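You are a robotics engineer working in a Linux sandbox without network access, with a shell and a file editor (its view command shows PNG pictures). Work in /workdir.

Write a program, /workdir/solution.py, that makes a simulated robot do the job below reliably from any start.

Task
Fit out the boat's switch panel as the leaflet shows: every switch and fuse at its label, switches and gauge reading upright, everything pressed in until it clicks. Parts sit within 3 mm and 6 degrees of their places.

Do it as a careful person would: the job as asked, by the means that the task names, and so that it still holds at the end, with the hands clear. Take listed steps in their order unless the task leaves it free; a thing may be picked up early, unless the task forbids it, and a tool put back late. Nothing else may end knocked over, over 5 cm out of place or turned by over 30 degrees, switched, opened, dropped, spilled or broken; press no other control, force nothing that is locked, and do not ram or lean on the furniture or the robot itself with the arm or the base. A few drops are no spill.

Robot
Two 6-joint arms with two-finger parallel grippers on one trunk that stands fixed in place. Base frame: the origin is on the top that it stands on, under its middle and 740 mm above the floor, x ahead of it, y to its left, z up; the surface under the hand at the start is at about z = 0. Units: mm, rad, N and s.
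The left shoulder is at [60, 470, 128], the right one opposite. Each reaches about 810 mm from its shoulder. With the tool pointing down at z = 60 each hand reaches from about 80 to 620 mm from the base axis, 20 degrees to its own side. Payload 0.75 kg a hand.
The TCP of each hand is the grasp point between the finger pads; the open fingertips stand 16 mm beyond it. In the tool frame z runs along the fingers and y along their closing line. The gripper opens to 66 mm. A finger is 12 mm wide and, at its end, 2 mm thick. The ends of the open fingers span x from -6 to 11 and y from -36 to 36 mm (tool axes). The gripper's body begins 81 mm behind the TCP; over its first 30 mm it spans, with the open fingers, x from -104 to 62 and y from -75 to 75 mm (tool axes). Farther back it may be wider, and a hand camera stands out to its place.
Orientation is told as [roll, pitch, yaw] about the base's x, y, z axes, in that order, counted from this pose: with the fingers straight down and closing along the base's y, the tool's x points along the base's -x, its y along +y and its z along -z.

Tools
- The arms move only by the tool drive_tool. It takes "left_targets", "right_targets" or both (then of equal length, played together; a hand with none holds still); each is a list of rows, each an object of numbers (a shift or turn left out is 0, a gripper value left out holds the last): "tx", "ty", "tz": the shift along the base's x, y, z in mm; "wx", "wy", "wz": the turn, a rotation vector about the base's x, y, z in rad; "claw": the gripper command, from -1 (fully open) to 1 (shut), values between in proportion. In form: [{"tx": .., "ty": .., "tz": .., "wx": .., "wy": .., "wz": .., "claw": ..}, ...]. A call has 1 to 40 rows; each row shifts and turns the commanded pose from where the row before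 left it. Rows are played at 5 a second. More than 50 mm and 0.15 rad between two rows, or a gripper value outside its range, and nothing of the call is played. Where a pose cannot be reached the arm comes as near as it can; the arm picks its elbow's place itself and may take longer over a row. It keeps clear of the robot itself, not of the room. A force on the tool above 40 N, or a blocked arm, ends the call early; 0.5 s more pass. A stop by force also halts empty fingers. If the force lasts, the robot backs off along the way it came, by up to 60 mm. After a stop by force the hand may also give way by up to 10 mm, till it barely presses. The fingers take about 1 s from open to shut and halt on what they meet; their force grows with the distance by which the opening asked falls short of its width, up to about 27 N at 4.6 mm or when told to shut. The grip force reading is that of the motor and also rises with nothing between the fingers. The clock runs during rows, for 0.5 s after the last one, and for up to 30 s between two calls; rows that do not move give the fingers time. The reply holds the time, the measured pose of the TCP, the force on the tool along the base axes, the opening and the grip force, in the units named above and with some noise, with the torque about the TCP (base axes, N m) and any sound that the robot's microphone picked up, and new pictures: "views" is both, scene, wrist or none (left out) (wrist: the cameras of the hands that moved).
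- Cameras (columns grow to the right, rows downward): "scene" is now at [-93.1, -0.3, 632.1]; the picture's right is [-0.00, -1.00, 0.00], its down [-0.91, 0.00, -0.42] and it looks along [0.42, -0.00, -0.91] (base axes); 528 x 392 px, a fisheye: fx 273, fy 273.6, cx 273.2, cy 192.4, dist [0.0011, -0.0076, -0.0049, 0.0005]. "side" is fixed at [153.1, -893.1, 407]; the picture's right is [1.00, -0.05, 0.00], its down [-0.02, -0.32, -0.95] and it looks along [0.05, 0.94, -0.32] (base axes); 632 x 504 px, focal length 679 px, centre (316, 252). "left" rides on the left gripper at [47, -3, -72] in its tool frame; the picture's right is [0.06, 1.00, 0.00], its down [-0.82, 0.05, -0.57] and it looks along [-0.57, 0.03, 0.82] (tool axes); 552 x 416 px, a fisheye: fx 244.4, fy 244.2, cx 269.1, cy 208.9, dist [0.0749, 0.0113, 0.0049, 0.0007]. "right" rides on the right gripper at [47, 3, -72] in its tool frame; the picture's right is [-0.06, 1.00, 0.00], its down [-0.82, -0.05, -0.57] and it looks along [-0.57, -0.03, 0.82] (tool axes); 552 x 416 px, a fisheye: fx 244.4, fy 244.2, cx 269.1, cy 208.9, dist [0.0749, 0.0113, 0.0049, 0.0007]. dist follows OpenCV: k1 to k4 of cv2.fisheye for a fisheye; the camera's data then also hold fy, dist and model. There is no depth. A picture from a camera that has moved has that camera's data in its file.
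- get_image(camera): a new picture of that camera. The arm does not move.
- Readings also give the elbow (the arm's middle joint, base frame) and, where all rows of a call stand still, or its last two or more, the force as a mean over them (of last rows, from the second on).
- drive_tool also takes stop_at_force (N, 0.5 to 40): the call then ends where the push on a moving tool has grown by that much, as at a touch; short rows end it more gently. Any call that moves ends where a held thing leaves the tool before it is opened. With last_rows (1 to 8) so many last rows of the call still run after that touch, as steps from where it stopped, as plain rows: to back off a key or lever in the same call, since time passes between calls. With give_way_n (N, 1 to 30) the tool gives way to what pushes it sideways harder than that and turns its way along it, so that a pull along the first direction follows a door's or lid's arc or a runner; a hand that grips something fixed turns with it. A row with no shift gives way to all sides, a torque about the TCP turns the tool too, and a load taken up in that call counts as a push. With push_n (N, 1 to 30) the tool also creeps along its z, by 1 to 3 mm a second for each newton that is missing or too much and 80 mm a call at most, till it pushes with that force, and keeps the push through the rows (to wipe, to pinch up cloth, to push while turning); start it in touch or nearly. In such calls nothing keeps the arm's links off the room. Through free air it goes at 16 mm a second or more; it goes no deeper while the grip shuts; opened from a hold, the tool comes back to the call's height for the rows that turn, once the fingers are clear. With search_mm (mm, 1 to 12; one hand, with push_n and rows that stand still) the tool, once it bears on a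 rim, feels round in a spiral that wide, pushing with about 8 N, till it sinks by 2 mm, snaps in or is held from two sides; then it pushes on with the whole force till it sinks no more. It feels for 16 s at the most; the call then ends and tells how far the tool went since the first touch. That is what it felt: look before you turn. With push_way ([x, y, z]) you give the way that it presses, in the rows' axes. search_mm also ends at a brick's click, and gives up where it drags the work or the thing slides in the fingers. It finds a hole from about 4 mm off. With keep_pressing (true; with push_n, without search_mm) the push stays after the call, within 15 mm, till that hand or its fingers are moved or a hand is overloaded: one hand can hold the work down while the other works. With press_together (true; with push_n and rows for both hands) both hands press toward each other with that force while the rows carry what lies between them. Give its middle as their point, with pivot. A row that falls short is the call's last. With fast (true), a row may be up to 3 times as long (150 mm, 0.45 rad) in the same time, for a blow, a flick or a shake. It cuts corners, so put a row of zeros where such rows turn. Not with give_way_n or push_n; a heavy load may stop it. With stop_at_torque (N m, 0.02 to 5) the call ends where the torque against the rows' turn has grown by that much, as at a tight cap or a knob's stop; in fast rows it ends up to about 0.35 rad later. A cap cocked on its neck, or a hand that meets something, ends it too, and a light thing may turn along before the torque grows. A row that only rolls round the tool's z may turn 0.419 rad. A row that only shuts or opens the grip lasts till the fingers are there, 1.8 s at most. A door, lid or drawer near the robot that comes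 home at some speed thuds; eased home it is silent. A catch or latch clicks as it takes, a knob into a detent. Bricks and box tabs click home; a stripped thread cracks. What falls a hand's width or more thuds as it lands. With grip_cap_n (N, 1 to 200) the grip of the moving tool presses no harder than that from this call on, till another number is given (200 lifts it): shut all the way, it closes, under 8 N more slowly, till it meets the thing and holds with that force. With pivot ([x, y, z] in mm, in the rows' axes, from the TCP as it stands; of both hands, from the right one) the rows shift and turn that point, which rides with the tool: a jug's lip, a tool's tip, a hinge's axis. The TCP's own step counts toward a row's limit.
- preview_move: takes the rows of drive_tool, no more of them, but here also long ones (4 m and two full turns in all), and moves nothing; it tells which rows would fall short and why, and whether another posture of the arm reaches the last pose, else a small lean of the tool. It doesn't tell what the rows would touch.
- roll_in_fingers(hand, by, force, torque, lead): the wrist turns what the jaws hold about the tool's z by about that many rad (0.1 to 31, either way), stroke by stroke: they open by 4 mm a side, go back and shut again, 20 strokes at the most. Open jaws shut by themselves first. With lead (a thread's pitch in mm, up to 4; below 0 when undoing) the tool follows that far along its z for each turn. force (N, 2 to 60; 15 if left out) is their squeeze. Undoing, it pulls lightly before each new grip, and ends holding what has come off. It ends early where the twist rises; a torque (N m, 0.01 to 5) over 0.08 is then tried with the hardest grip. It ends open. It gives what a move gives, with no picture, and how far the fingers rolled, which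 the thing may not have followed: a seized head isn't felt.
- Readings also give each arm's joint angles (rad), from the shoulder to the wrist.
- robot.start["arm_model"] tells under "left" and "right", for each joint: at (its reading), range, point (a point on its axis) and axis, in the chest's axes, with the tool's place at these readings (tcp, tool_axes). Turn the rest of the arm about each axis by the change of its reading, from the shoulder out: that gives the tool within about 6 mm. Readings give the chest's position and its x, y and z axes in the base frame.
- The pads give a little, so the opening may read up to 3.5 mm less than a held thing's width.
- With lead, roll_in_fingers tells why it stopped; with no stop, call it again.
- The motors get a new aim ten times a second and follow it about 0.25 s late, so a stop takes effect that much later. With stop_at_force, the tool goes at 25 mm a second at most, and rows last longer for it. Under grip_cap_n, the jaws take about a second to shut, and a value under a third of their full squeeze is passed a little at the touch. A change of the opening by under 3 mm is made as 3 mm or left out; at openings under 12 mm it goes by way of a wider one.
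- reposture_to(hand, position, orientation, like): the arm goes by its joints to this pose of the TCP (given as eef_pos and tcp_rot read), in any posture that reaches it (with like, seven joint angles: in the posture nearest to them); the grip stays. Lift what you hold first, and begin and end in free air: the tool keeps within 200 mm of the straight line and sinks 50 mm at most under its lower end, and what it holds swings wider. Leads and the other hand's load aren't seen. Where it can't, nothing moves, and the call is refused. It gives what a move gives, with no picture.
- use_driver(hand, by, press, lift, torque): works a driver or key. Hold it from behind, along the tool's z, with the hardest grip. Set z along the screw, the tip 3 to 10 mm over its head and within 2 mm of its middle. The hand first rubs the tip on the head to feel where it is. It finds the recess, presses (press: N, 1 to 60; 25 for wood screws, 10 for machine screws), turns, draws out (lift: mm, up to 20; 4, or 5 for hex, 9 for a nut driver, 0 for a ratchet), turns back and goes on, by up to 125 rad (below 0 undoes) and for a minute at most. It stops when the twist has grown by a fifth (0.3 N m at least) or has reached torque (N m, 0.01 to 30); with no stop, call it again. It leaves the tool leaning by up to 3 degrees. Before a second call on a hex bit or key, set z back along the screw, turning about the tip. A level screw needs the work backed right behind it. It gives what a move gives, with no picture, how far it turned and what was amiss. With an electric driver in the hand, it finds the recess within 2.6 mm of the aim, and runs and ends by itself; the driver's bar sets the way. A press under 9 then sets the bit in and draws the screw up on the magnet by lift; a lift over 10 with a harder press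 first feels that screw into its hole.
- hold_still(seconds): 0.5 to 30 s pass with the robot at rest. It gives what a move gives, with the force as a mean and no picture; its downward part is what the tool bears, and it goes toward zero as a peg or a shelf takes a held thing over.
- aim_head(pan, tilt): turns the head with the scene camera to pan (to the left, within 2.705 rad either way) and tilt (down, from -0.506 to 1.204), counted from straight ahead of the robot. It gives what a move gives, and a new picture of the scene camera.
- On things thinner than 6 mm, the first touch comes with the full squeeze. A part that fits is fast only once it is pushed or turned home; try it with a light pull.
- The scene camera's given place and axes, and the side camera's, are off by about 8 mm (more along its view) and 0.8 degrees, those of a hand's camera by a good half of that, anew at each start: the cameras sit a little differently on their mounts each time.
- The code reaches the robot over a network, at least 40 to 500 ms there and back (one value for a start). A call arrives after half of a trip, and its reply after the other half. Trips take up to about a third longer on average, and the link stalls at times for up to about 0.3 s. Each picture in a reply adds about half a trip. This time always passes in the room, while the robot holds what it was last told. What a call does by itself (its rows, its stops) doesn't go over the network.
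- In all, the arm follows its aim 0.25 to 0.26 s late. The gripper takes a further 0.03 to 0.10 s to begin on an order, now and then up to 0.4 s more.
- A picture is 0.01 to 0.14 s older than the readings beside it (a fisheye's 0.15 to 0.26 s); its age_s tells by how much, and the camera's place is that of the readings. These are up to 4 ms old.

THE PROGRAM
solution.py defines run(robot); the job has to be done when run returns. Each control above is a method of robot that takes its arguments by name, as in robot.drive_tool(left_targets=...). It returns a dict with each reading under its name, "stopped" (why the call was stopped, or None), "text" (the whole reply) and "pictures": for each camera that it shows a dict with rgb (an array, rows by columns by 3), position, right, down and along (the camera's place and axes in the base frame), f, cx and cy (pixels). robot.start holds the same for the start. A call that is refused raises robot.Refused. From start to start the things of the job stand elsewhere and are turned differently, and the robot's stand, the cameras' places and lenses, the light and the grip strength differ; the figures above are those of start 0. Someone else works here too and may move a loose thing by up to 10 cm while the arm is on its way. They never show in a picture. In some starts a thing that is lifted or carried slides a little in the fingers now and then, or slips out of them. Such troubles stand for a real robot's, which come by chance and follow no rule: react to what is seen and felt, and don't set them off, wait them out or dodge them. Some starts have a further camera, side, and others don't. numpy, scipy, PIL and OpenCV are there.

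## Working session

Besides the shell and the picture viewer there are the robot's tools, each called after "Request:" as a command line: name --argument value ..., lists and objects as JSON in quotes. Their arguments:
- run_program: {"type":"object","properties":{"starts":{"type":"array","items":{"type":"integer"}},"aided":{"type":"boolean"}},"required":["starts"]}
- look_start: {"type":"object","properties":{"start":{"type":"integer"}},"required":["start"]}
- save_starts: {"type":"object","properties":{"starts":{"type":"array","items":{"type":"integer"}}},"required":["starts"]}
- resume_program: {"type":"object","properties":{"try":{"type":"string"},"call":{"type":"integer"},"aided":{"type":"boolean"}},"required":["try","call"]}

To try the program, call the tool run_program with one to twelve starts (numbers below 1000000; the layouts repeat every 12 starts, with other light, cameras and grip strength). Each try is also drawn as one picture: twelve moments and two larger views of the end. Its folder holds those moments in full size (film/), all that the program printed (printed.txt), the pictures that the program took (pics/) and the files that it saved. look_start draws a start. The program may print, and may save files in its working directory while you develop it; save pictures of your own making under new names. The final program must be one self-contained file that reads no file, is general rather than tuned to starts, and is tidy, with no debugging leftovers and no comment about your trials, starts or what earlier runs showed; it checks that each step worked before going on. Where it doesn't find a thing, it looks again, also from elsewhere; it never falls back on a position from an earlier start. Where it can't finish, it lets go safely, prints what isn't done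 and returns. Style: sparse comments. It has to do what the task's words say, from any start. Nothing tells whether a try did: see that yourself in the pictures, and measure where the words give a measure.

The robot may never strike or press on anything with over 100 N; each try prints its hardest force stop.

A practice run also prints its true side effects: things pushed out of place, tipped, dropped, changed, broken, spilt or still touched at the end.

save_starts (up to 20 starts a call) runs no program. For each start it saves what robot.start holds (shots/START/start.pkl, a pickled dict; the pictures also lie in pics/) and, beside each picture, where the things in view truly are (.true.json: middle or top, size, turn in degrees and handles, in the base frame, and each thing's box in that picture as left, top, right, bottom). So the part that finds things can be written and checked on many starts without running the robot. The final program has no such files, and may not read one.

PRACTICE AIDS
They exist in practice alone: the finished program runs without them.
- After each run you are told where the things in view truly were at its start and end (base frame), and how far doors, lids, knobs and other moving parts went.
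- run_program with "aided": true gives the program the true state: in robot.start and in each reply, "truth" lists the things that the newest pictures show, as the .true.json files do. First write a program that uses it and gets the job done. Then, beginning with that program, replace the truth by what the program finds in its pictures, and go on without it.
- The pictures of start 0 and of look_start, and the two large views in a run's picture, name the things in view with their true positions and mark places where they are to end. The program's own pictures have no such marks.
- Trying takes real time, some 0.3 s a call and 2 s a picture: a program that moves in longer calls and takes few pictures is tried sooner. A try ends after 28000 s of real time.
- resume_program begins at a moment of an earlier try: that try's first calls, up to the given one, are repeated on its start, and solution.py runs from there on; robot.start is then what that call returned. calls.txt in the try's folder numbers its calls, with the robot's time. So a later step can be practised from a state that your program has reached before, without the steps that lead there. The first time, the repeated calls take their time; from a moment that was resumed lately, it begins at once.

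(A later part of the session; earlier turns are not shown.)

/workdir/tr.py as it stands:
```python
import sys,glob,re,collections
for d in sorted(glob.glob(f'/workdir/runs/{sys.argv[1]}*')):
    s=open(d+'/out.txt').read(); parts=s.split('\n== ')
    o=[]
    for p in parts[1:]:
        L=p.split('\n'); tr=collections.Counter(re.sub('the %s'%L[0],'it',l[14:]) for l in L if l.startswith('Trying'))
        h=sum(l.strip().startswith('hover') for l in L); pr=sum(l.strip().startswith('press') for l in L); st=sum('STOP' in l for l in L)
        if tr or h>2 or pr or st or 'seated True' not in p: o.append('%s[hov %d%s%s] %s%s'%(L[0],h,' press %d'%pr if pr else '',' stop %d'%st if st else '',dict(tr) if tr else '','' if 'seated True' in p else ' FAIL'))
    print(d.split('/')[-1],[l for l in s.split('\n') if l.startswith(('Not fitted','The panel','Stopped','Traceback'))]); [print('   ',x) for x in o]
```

```bash
cd /workdir && cat src/j_job.py
```

```text
# ---------------------------------------------------------------- the job

def centred(hold, grip):
    """A part's pose in the tool's frame, once the fingers have squared it up between them."""
    across = hold[:3, :3] @ grip.pose[:3, 1]
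    hold = shift(*PAD) @ turn(*np.cross(across, (0, 1, 0))) @ shift(*-PAD) @ hold
    return shift(y=-apply(hold @ grip.pose, PAD)[1]) @ hold


class Insertion:
    """Puts the part that an arm holds into its seat. Heights are above the seat, y is the closing line."""

    def __init__(self, job, plan):
        self.job, self.arm, self.part = job, plan.arm, plan.arm.part
        self.spin = turn(z=plan.grip.angle)
        self.place = inverse(job.room.panel) @ plan.goal @ self.spin
        self.seat = job.room.panel @ self.place

    def tool(self, height, lean=0.0, x=0.0, y=0.0):
        return self.seat @ shift(x, y - 7 * lean, height) @ turn(x=-lean) @ inverse(self.arm.hold @ self.spin)

    def height(self):
        return (inverse(self.seat) @ self.arm.pose @ self.arm.hold)[2, 3]

    def push(self, forces, lean=0.0):
        self.arm.bear(self.tool(self.height(), lean), self.arm.hold[:3, 3], np.array(forces) @ self.seat[:3, :3].T, rest=2)
        self.state("push %s" % np.array(forces)[-1])  #D

    def state(self, tag):  #D
        log(" ", tag, vector_of(inverse(self.seat) @ self.arm.pose @ self.arm.hold @ self.spin) * DEG, round(self.arm.force[2]))  #D
#D
    def aim(self, x, y):
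        arm, part, lean = self.arm, self.part, self.part.lean
        hover = part.depth + 4 + 14 * lean
        arm.go(self.tool(hover + 4, lean), 6, free=False)
        arm.settle(self.tool(hover + 4, lean), 2.0)
        picture = arm.relax(look=True)
        self.job.check(arm)
        panel = self.job.eyes.fit_panel(arm, picture)
        self.seat = (self.job.room.panel if panel is None else panel) @ self.place
        self.job.eyes.fit_held(arm, picture)
        if np.abs(between(arm.pose, self.tool(hover, lean))[3:]).max() > 0.45:
            raise Trouble(f"the {part.name} sits askew in the fingers")
        arm.go(self.tool(hover, lean, x, y), 3)
        arm.settle(self.tool(hover, lean, x, y), 1.4)
        arm.trim(arm.hold[:3, 3], (self.tool(part.depth - 1.5 * isinstance(part, Fuse), lean, x, y) @ arm.hold)[:3, 3])
        self.job.check(arm)
        self.state("hover")  #D

    def enter(self):
        """Lowers the part lightly. Returns whether it has sunk in."""
        part, lean = self.part, self.part.lean
        inside = part.depth - np.clip(0.32 * part.depth, 0, 5)
        self.arm.dip(self.height() - part.depth, 0.008 if isinstance(part, Fuse) else 0.012)
        self.state("dip")  #D
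        pushes = [[(0, 20 * lean * s, -4) for s in (0.25, 0.5, 0.75, 1)], [(0, 0, -6)]] + [[(0, 0, -8)]] * (part.depth < 10)
        if isinstance(part, Fuse):
            pushes += [[(3, 0, -9), (3, 0, -9), (-3, 0, -9), (-3, 0, -10), (0, 0, -12)]]
        for forces in pushes:
            if self.height() > inside:
                self.push(forces, lean)
        self.job.check(self.arm)
        return self.height() < inside

    def run(self):
        arm, part = self.arm, self.part
        self.job.travel(arm, self.tool(part.depth + 17, part.lean))
        for x, y in ((0, 0), (0, 0), (0.7, 0), (-0.7, 0), (0, 0.7), (0, -0.7), (0, 0), (1.4, 0), (-1.4, 0)):
            self.aim(x, y)
            arm.clicked = False
            if self.enter():
                break
        else:
            arm.go(self.tool(part.depth + 17), 6, free=False)
            raise Trouble(f"the {part.name} does not enter")
        pushes = [(0, 0, 6), (0, 0, 10), (0, 0, 14)]
        if isinstance(part, Fuse):
            pushes += [(6, 0, 14), (-6, 0, 14), (0, 0, 18), (0, 3, 18), (0, -3, 18), (8, 0, 18), (-8, 0, 18)]
        else:
            pushes += [(0, 0, 18), (0, 0, 22)]
            height = max(self.height(), 2)
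            arm.follow([self.tool(height + s * (2 - height), part.lean * max(0, 1 - 2 * s)) for s in np.linspace(0.1, 1, 8)], free=False)
            self.state("deep")  #D
        for x, y, force in pushes:
            if not arm.clicked and not arm.reply["stopped"] and self.height() > -2:
                self.push([(x * s, y * s, -force) for s in (np.linspace(0, 1, 5) if x or y else [1])])
        self.job.eyes.fit_seated(arm, self.job.let_go(arm), part)


class Job:
    def __init__(self, robot):
        self.robot = robot
        self.arms = [Arm(robot, hand) for hand in HANDS]
        self.arms[0].other, self.arms[1].other = self.arms[::-1]
        self.room = Room([arm.links.shoulder for arm in self.arms])
        self.eyes = Eyes(robot, self.room, self.arms)

    def check(self, arm):
        if arm.part and arm.opening < arm.width - max(2, 0.15 * arm.width):
            part, arm.part, part.pose = arm.part, None, None
            self.eyes.last_seen = apply(arm.pose, PAD)
            raise Trouble(f"the {part.name} has slipped out")
        if arm.reply["stopped"]:
            raise Trouble(f"the {arm.hand} arm was stopped")

    def travel(self, arm, goal, opening=None, look=False):
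        if not arm.other.parked():
            self.travel(arm.other, arm.other.home)
        way = route(self.room, arm, goal, opening or 0)
        if way is None:
            raise Trouble(f"there is no clear way for the {arm.hand} arm")
        picture = arm.follow(way, opening=opening, rest=2, look=look)
        self.check(arm)
        return picture

    def park(self):
        for arm in sorted(self.arms, key=Arm.parked):
            if not arm.parked():
                self.travel(arm, arm.home)

    def prepare(self):
        """Finds the panel, and calibrates each arm and its camera on it."""
        for arm in self.arms:
            self.eyes.fit_mount(arm, arm.go(arm.home, opening=66, rest=3, look=True))
        self.eyes.find_panel()
        self.eyes.find_leaflet()
        views = ((0, 190, 140, -1.57, 0, -0.3), (-50, 110, 115, -0.4, 0.15, -0.2), (30, 80, 125, -2.4, -0.15, 0),
                 (-20, 20, 120, 0, 0, 0.1), (0, 90, 115, -1.5, 0, 0.1), (0, 130, 150, -0.8, 0, 0), (-30, 60, 140, -2, 0, -0.1))
        for arm in self.arms:
            good = 0
            for x, y, z, yaw, roll, pitch in views:
                pose = shift(*self.room.panel[:2, 3]) @ flat(x, arm.side * y, arm.side * yaw, z) @ turn(roll, pitch) @ DOWN
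                if good < 5 and route(self.room, arm, pose, 66):
                    good += self.eyes.fit_panel(arm, self.travel(arm, pose, look=True)) is not None
            log("calibrated", good, arm.offsets * 57.3)  #D
            if good < 2:
                raise Trouble(f"the {arm.hand} hand's camera does not make out the panel")
        self.park()
        self.eyes.find_leaflet()
        self.eyes.survey()

    def look_for(self, part):
        """Searches with the hands' cameras: at the stand, where it was last, then all over the table."""
        room, eyes, fuse, places = self.room, self.eyes, isinstance(part, Fuse), []
        if fuse and room.stand.pose is not None:
            places.append((room.stand.pose[:2, 3], 3, False))
        if eyes.last_seen is not None:
            places.append((eyes.last_seen[:2], 2, True))
        places += [(place, 1, True) for place in itertools.product((200, 50, 350), (0, -150, 150, -290, 290))]
        for place, views, toppled in places:
            point = np.array([*place, min(room.floor(np.array([*place, 0])), 25)])
            for arm, pose in itertools.islice(viewpoints(room, self.arms, point), views):
                view = eyes.view(arm, self.travel(arm, pose, 66, look=True))
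                eyes.refresh_around(view, point)
                keep("look", arm, part, arm.reply, arm.hand, self.room)  #D
                eyes.search(view, [each for each in room.parts if each.pose is None] if fuse and not toppled else [part], toppled)
                if part.pose is not None:
                    return
        raise Trouble(f"the {part.name} is not to be found")

    def plan(self, part):
        plan = plan_for(self.room, self.arms, part)
        if plan is None:
            for arm, pose in itertools.islice(viewpoints(self.room, self.arms, apply(part.pose, part.centre)), 1):
                self.eyes.inspect(arm, self.travel(arm, pose, 66, look=True), part)
            raise Trouble(f"there is no grip for the {part.name}")
        log("plan", plan.arm.hand, round(np.degrees(plan.grip.angle)), round(plan.grip.slant, 1), plan.opening, plan.to_seat, plan.grip.by_head, plan.goal[:3, 3], round(np.degrees(tilt_of(plan.goal))))  #D
        return plan

    def take(self, part):
        plan, height = self.plan(part), 55
        for look in range(6):
            arm, before = plan.arm, part.pose
            self.travel(arm, shift(z=height) @ part.pose @ plan.grip.pose, plan.opening)
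            if height < 30:
                arm.settle(shift(z=height) @ part.pose @ plan.grip.pose, 2.0)
            self.eyes.inspect(arm, arm.relax(look=True), part)
            moved = between(before, part.pose)
            steady = np.linalg.norm(moved[:3]) < 4 and np.linalg.norm(moved[3:]) < 0.15
            grasp = part.pose @ plan.grip.pose
            if height < 30 and steady and crowding(self.room, part, grasp[None], plan.opening)[0] < np.inf:
                break
            plan, height = self.plan(part), 22 if np.linalg.norm(moved[:3]) < 25 else 55
        else:
            raise Trouble(f"the {part.name} is not seen twice in one place")
        arm.go(shift(z=1) @ grasp, 5)
        self.check(arm)
        arm.settle(grasp, 1.0)
        self.check(arm)
        picture = arm.relax(opening=0, rest=7, look=True)
        log("grip", arm.opening, vector_of(inverse(grasp) @ arm.pose) * DEG)  #D
        if abs(arm.opening + 1.2 - plan.grip.width) > 2.5:
            arm.drive(opening=plan.opening, rest=5)
            raise Trouble(f"the fingers have missed the {part.name}")
        arm.part, arm.width = part, arm.opening
        arm.hold = arm.settled = centred(inverse(arm.pose) @ part.pose, plan.grip)
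        self.eyes.fit_held(arm, picture, just_taken=True)
        arm.go(shift(z=36) @ arm.pose, 6, rest=2)
        self.check(arm)
        return plan

    def let_go(self, arm):
        part, arm.part = arm.part, None
        part.pose = arm.pose @ arm.hold
        arm.relax()
        arm.drive(opening=max(arm.opening + 8, 14), rest=5)
        return arm.go(shift(z=28) @ arm.pose, 6, rest=2, look=True)

    def set_down(self, arm, goal):
        part = arm.part
        self.eyes.fit_held(arm, self.travel(arm, shift(z=16) @ goal @ inverse(arm.hold), look=True))
        above = shift(z=4) @ goal @ inverse(arm.hold)
        arm.go(above, 4)
        arm.settle(above, 1.5)
        arm.dip(4, 0.008)
        picture = self.let_go(arm)
        part.pose, part.refuted = goal, []
        self.eyes.inspect(arm, picture, part)

    def in_seat(self, part):
        offsets = np.array([vector_of(inverse(self.room.panel @ seat) @ part.pose) for seat in part.seats()])
        spin = 0.15 if part.round and not part.marked else 0.08
        return np.any(np.all(np.abs(offsets) < (2, 2, 7, 0.15, 0.15, spin), 1))

    def press(self, part):
        """Presses a part that stands in its seat home with the fingertips."""
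        arm, tip, touch = touch_for(self.room, self.arms, part)
        self.travel(arm, shift(z=10) @ touch, part.span)
        arm.settle(shift(z=3) @ touch, 1.2)
        arm.trim(tip, apply(touch, tip), 0.5, 5)
        self.check(arm)
        arm.clicked = False
        arm.dip(arm.pose[2, 3] - touch[2, 3], 0.008)
        for force in (8, 14, 20, 25, 29):
            if not arm.clicked and not arm.reply["stopped"]:
                arm.bear(shift(z=arm.pose[2, 3] - touch[2, 3]) @ touch, tip, [(0, 0, -force)], rest=2)
                log("  press", force, between(touch, arm.pose) * DEG, round(arm.force[2]))  #D
        arm.relax()
        arm.go(shift(z=20) @ arm.pose, 6)
        self.eyes.fit_seated(arm, arm.drive(opening=max(30, part.span + 14), rest=4, look=True), part)

    def put_aside(self, arm):
        """Sets a held part down where the table is free."""
        part = arm.part
        for (x, y), yaw in itertools.product(free_spots(self.room, part), np.arange(0, 2 * PI, PI / 4)):
            goal = flat(x, y, yaw_of(arm.pose @ arm.hold) + yaw) @ part.rests[0]
            tool = goal @ inverse(arm.hold)
            if crowding(self.room, part, tool[None], arm.opening + 8)[0] + strain(arm, tool) < np.inf and arm.reaches(tool):
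                return self.set_down(arm, goal)
        raise Trouble(f"there is no room to set the {part.name} down")

    def withdraw(self, keep_fuse=False):
        """Lifts the hands clear, empties and parks them. A fuse, which cannot stand on the table, may be kept."""
        for arm in self.arms:
            if not arm.parked():
                arm.go(raised(arm.pose, 105), 10, free=False)
                self.check(arm)
            if arm.part and not (keep_fuse and isinstance(arm.part, Fuse)):
                self.put_aside(arm)
        self.park()

    def fit(self, part):
        """Takes a part from wherever it is to its seat, step by step, and starts afresh after a mishap."""
        log("==", part.name)  #D
        self.eyes.last_seen, plan, troubled, pressed = None, None, False, False
        for attempt in range(10):
            try:
                if troubled:
                    self.withdraw(keep_fuse=True)
                    self.eyes.survey()
                troubled, held = False, plan and plan.arm.part
                if not held and part.pose is None:
                    self.look_for(part)
                if not held and not pressed and self.in_seat(part):
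                    pressed = True
                    self.press(part)
                else:
                    plan, pressed = plan if held else self.take(part), False
                    if plan.to_seat:
                        Insertion(self, plan).run()
                    else:
                        self.set_down(plan.arm, plan.goal)
                if part.seated:
                    return
            except Trouble as trouble:
                print(f"Trying again: {trouble}.")
                troubled = True
        self.withdraw()

    def finish(self):
        for attempt in range(3):
            try:
                return self.withdraw()
            except Trouble as trouble:
                print(f"While withdrawing: {trouble}.")


def run(robot):
    job = Job(robot)
    try:
        job.prepare()
        for step in job.room.steps:
            for part in step + step:
                if not part.seated:
                    job.fit(part)
            if not all(part.seated for part in step):
                raise Trouble("the next step has to wait for this one")
    except Trouble as trouble:
        print(f"Stopped: {trouble}.")
    job.finish()
    missing = [part.name for part in job.room.parts if not part.seated]
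    print("Not fitted: " + ", ".join(missing) + "." if missing else "The panel is fitted out.")
```

Request:
run_program --starts '[16,19,14,26]'

```text
start 16: the program ran to its end; ended at 1156 s after 694 calls; force stops 0; side effects: none; picture: runs/030_start16/film.png
truly, at the start (base frame, mm): red rocker switch middle [62.0, 230.0, 18.0], turned -123.0 degrees; white rocker switch middle [73.0, 99.0, 18.0], turned -129.0 degrees; blue rocker switch middle [301.0, 117.0, 18.0], turned -80.0 degrees; green rocker switch middle [204.0, 139.0, 18.0], turned -85.0 degrees; yellow rocker switch middle [384.0, 163.0, 18.0], turned -98.0 degrees; orange fuse middle [275.0, -236.0, 17.0], turned -93.0 degrees; purple fuse middle [343.0, -239.0, 17.0], turned -93.0 degrees; red fuse middle [207.0, -232.0, 17.0], turned -93.0 degrees; yellow fuse middle [309.0, -237.0, 17.0], turned -93.0 degrees; blue fuse middle [241.0, -234.0, 17.0], turned -93.0 degrees; volt gauge middle [42.0, -247.0, 17.0], turned -49.0 degrees; power outlet middle [156.0, -345.0, 17.0], turned -51.0 degrees; rubber dust cap middle [415.0, -318.0, 12.0], turned -99.0 degrees; switch panel leaflet middle [545.0, 28.0, 133.0], turned -96.0 degrees; fuse stand middle [275.0, -236.0, 7.0], turned -3.0 degrees
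truly, at the end (base frame, mm): red rocker switch middle [225.0, 72.0, 46.0], turned -90.0 degrees; white rocker switch middle [225.0, 30.0, 46.0], turned -90.0 degrees; blue rocker switch middle [225.0, -12.0, 46.0], turned -90.0 degrees; green rocker switch middle [225.0, -54.0, 46.0], turned -90.0 degrees; yellow rocker switch middle [225.0, -96.0, 46.0], turned -90.0 degrees; orange fuse middle [183.0, 72.0, 59.0], turned -90.0 degrees; purple fuse middle [183.0, 30.0, 59.0], turned -90.0 degrees; red fuse middle [183.0, -12.0, 59.0], turned -91.0 degrees; yellow fuse middle [183.0, -54.0, 59.0], turned -90.0 degrees; blue fuse middle [183.0, -96.0, 59.0], turned -90.0 degrees; volt gauge middle [244.0, -148.0, 41.0], turned -91.0 degrees; power outlet middle [186.0, -148.0, 38.0], turned -130.0 degrees; rubber dust cap middle [186.0, -148.0, 61.0], turned 36.0 degrees; fuse stand middle [274.0, -235.0, 7.0], turned -3.0 degrees; motor rotor middle [235.0, -840.0, 50.0], turned -80.0 degrees

start 19: the program ran to its end; ended at 1401 s after 707 calls; force stops 0; side effects: none; picture: runs/030_start19/film.png
truly, at the start (base frame, mm): red rocker switch middle [43.0, 233.0, 18.0], turned -108.0 degrees; white rocker switch middle [134.0, 162.0, 18.0], turned -94.0 degrees; blue rocker switch middle [320.0, 93.0, 18.0], turned -101.0 degrees; green rocker switch middle [319.0, 40.0, 18.0], turned -55.0 degrees; yellow rocker switch middle [261.0, 218.0, 18.0], turned -79.0 degrees; orange fuse middle [210.0, -258.0, 17.0], turned -85.0 degrees; purple fuse middle [278.0, -252.0, 17.0], turned -85.0 degrees; red fuse middle [142.0, -263.0, 17.0], turned -85.0 degrees; yellow fuse middle [244.0, -255.0, 17.0], turned -85.0 degrees; blue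 fuse middle [176.0, -260.0, 17.0], turned -85.0 degrees; volt gauge middle [54.0, -236.0, 17.0], turned -112.0 degrees; power outlet middle [209.0, -327.0, 20.0], turned -84.0 degrees; rubber dust cap middle [275.0, -387.0, 12.0], turned -98.0 degrees; switch panel leaflet middle [504.0, -170.0, 133.0], turned -103.0 degrees; fuse stand middle [210.0, -258.0, 7.0], turned 5.0 degrees
truly, at the end (base frame, mm): red rocker switch middle [225.0, 72.0, 46.0], turned -90.0 degrees; white rocker switch middle [225.0, 30.0, 46.0], turned -90.0 degrees; blue rocker switch middle [225.0, -12.0, 46.0], turned -90.0 degrees; green rocker switch middle [225.0, -54.0, 46.0], turned -90.0 degrees; yellow rocker switch middle [225.0, -96.0, 46.0], turned -90.0 degrees; orange fuse middle [183.0, 72.0, 59.0], turned -91.0 degrees; purple fuse middle [183.0, 30.0, 59.0], turned -91.0 degrees; red fuse middle [183.0, -12.0, 59.0], turned -91.0 degrees; yellow fuse middle [183.0, -54.0, 59.0], turned -90.0 degrees; blue fuse middle [183.0, -96.0, 59.0], turned -91.0 degrees; volt gauge middle [244.0, -148.0, 41.0], turned -91.0 degrees; power outlet middle [186.0, -148.0, 38.0], turned 107.0 degrees; rubber dust cap middle [186.0, -148.0, 61.0], turned -54.0 degrees; fuse stand middle [211.0, -256.0, 7.0], turned 4.0 degrees; switch panel leaflet middle [504.0, -170.0, 133.0], turned -103.0 degrees; motor rotor middle [235.0, -840.0, 50.0], turned -80.0 degrees

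start 14: the program ran to its end; ended at 1006 s after 623 calls; force stops 0; side effects: none; picture: runs/030_start14/film.png
truly, at the start (base frame, mm): red rocker switch middle [162.0, 300.0, 18.0], turned -124.0 degrees; white rocker switch middle [90.0, 181.0, 18.0], turned -69.0 degrees; blue rocker switch middle [169.0, 203.0, 18.0], turned -62.0 degrees; green rocker switch middle [357.0, 109.0, 18.0], turned -88.0 degrees; yellow rocker switch middle [300.0, 186.0, 18.0], turned -94.0 degrees; orange fuse middle [347.0, -171.0, 17.0], turned -76.0 degrees; purple fuse middle [413.0, -155.0, 17.0], turned -76.0 degrees; red fuse middle [281.0, -188.0, 17.0], turned -76.0 degrees; yellow fuse middle [380.0, -163.0, 17.0], turned -76.0 degrees; blue fuse middle [314.0, -180.0, 17.0], turned -76.0 degrees; volt gauge middle [195.0, -316.0, 17.0], turned -107.0 degrees; power outlet middle [174.0, -234.0, 20.0], turned -122.0 degrees; rubber dust cap middle [437.0, -301.0, 12.0], turned -60.0 degrees; fuse stand middle [347.0, -172.0, 7.0], turned 14.0 degrees; switch panel leaflet middle [601.0, 56.0, 133.0], turned -93.0 degrees
truly, at the end (base frame, mm): red rocker switch middle [275.0, 122.0, 46.0], turned -90.0 degrees; white rocker switch middle [275.0, 80.0, 46.0], turned -90.0 degrees; blue rocker switch middle [275.0, 38.0, 46.0], turned -90.0 degrees; green rocker switch middle [275.0, -4.0, 46.0], turned -90.0 degrees; yellow rocker switch middle [275.0, -46.0, 46.0], turned -91.0 degrees; orange fuse middle [233.0, 122.0, 59.0], turned -90.0 degrees; purple fuse middle [233.0, 80.0, 59.0], turned -90.0 degrees; red fuse middle [233.0, 38.0, 59.0], turned -90.0 degrees; yellow fuse middle [233.0, -4.0, 59.0], turned -90.0 degrees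; blue fuse middle [233.0, -46.0, 59.0], turned -90.0 degrees; volt gauge middle [294.0, -98.0, 41.0], turned -90.0 degrees; power outlet middle [236.0, -98.0, 38.0], turned 150.0 degrees; rubber dust cap middle [236.0, -98.0, 61.0], turned 135.0 degrees; fuse stand middle [352.0, -170.0, 7.0], turned 14.0 degrees; motor rotor middle [285.0, -790.0, 50.0], turned -80.0 degrees; rotor holder middle [285.0, -820.0, 10.0], turned -90.0 degrees

start 26: the program ran to its end; ended at 1097 s after 685 calls; force stops 0; side effects: none; picture: runs/030_start26/film.png
truly, at the start (base frame, mm): red rocker switch middle [162.0, 300.0, 18.0], turned -124.0 degrees; white rocker switch middle [90.0, 181.0, 18.0], turned -69.0 degrees; blue rocker switch middle [169.0, 203.0, 18.0], turned -62.0 degrees; green rocker switch middle [357.0, 109.0, 18.0], turned -88.0 degrees; yellow rocker switch middle [300.0, 186.0, 18.0], turned -94.0 degrees; orange fuse middle [347.0, -171.0, 17.0], turned -76.0 degrees; purple fuse middle [413.0, -155.0, 17.0], turned -76.0 degrees; red fuse middle [281.0, -188.0, 17.0], turned -76.0 degrees; yellow fuse middle [380.0, -163.0, 17.0], turned -76.0 degrees; blue fuse middle [314.0, -180.0, 17.0], turned -76.0 degrees; volt gauge middle [195.0, -316.0, 17.0], turned -107.0 degrees; power outlet middle [174.0, -234.0, 20.0], turned -122.0 degrees; rubber dust cap middle [437.0, -301.0, 12.0], turned -60.0 degrees; fuse stand middle [347.0, -172.0, 7.0], turned 14.0 degrees; switch panel leaflet middle [601.0, 56.0, 133.0], turned -93.0 degrees
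truly, at the end (base frame, mm): red rocker switch middle [275.0, 122.0, 46.0], turned -90.0 degrees; white rocker switch middle [275.0, 80.0, 46.0], turned -90.0 degrees; blue rocker switch middle [275.0, 38.0, 46.0], turned -90.0 degrees; green rocker switch middle [275.0, -4.0, 46.0], turned -90.0 degrees; yellow rocker switch middle [275.0, -46.0, 46.0], turned -90.0 degrees; orange fuse middle [233.0, 122.0, 59.0], turned -90.0 degrees; purple fuse middle [233.0, 80.0, 59.0], turned -90.0 degrees; red fuse middle [233.0, 38.0, 59.0], turned -90.0 degrees; yellow fuse middle [233.0, -4.0, 59.0], turned -90.0 degrees; blue fuse middle [233.0, -46.0, 59.0], turned -90.0 degrees; volt gauge middle [294.0, -98.0, 41.0], turned -90.0 degrees; power outlet middle [236.0, -98.0, 38.0], turned -76.0 degrees; rubber dust cap middle [236.0, -98.0, 61.0], turned 107.0 degrees; fuse stand middle [349.0, -171.0, 7.0], turned 15.0 degrees; motor rotor middle [285.0, -790.0, 50.0], turned -80.0 degrees; rotor holder middle [285.0, -820.0, 10.0], turned -90.0 degrees
```

```bash
cd /workdir && python3 tr.py 030; for s in 16 19 14 26; do echo "--- $s"; tail -n 12 runs/030_start$s/printed.txt | cut -c1-400; done
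```

```text
030_start14 ['The panel is fitted out.']
030_start16 ['The panel is fitted out.']
030_start19 ['The panel is fitted out.']
    orange fuse[hov 3] 
    red fuse[hov 1] {'there is no grip for it.': 2}
030_start26 ['The panel is fitted out.']
    orange fuse[hov 3] 
--- 16
--- 19
--- 14
--- 26
```

View /workdir/runs/030_start16/film.png

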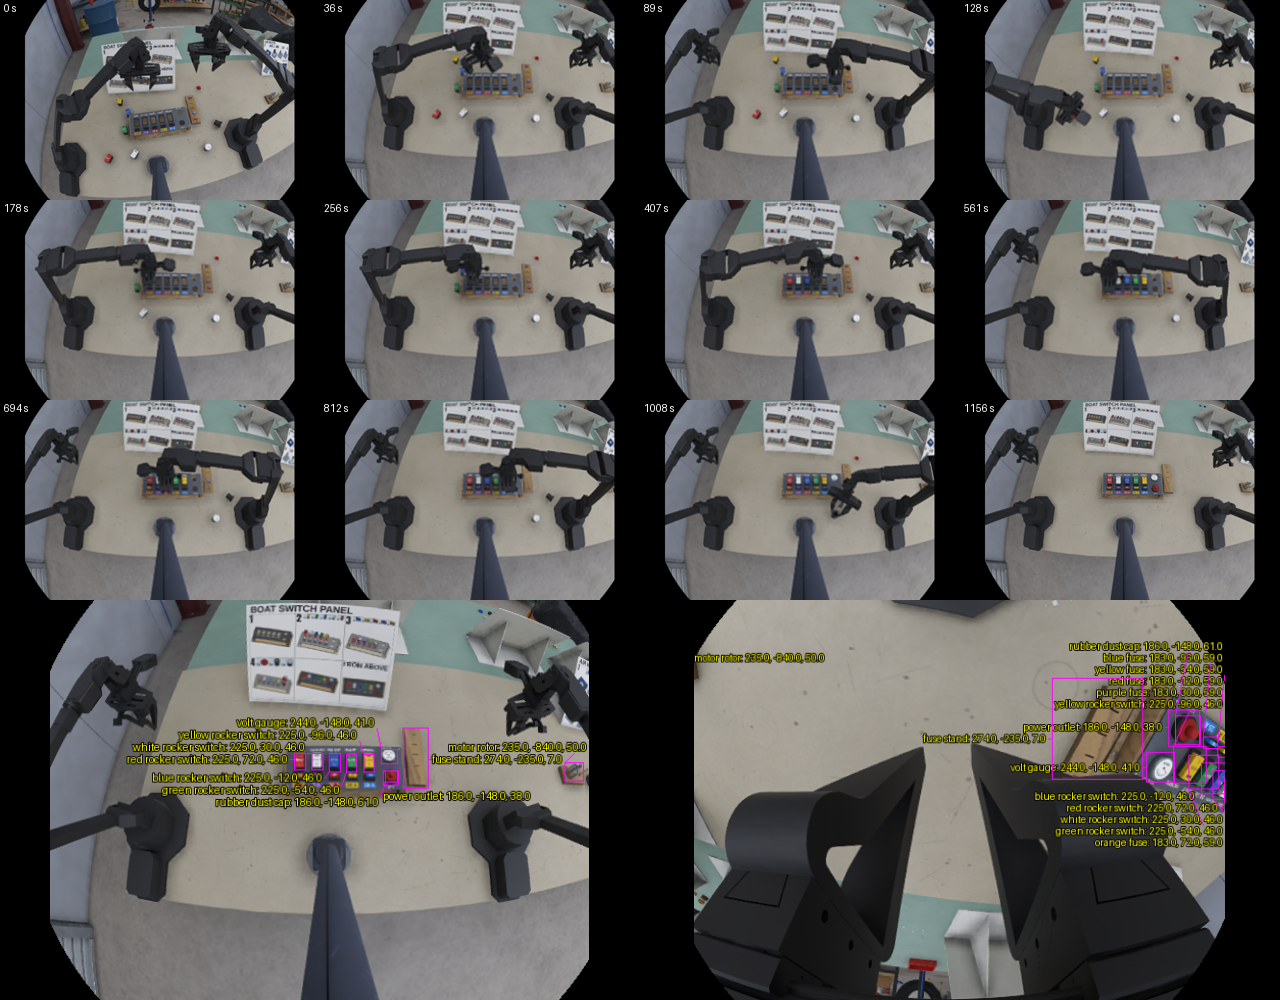

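```bash
cd /workdir && ls runs/030_start19; cat sec.sh; ./sec.sh 030_start19 "red fuse" | cut -c1-220 | head -80; grep -h ODD runs/030_*/out.txt | cut -c1-300 | head -30
```

```text
calls.txt
film
film.png
log.pkl
out.txt
pics
printed.txt
solution.py
trace.pkl
#!/bin/bash
# sec.sh run part [filter]
awk -v p="== $2" '$0==p{f=1;next} /^== /{f=0} f' /workdir/runs/$1/out.txt | grep -v "${3:-^search$}" | cut -c1-170
search red fuse 0.00
search red fuse 0.40
search red fuse 0.00
search red fuse 0.12
search red fuse 0.48
pre 0.39 [ 5.1 0. 3. -0. -14. 0. ]
Trying again: there is no grip for the red fuse.
overview 0.78
stand 0.66
pre 0.43 [116.4 4.5 158.3 -68.2 -70.9 -70.8]
Trying again: there is no grip for the red fuse.
overview 0.78
stand 0.67
plan right 0 0.00 19.20 True True [182.8 -12. 49. ] 0
pre 0.73 [ 4.2 -3.1 0. 0. -0. 2.2]
plan right 0 0.00 19.20 True True [182.8 -12. 49. ] 0
pre 0.79 [ 2.4 -1.1 -0. 0. -0. -0.4]
grip 3.80 [-0.5 -1.1 -0.1 0.1 -0.1 -0.5]
hold firm q 0.42 like 0.05 merit 2.96 [-0.4 0.2 0. 0. -0.1 0. ]
hold LOOSE q 0.74 like 0.62 merit 4.82 [-2.6 0.3 0.2 0.4 -0.2 -0.7]
panel q 0.89 sup 410 [-0.1 -0.3 0.6 -0.3 -0. 0. ]
hold firm q 0.81 like 0.95 merit 5.93 [ 0.1 0.1 -0.1 0. 0.1 -0. ]
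 hover [ 0.4 -0.4 11.4 -0.3 0.1 -0. ] -1
 dip [-0.3 -0.3 5.8 -0.1 0.7 0.1] 6
 push [ 0. 0. -4.] [-0.2 0. 2.9 0.2 0.3 -0.1] 7
 push [ 0 0 -6] [-0.1 0. 2.7 0.1 -0.1 -0.1] 14
 push [ 0 0 -10] [-0.2 0.1 2. 0.1 -0.1 -0.2] 13
 push [ 0 0 -14] [-0.2 0.2 2. 0.3 -0.1 -0.2] 20
*** snap 948.60
 push [ 6. 0. -14.] [ 1.2 0. -1. 1.1 -0.4 -0.7] 21
panel q 0.91 sup 511 [-0.2 0.2 0.1 -0.2 -0.1 -0. ]
sits q 0.75 rate 0.92 marks 0.00 [ 0.2 0.1 0.1 -0.1 0. -2.4]
seated True True
ODD 13 [173, 233, 306, 388, 448, 546, 603, 648] heard: snap
ODD 13 [181, 255, 325, 401, 477, 568, 623, 706] heard: snap
ODD 13 [178, 263, 358, 452, 537, 709, 803, 949] heard: snap
ODD 13 [160, 223, 293, 351, 424, 571, 647, 719] heard: snap
```

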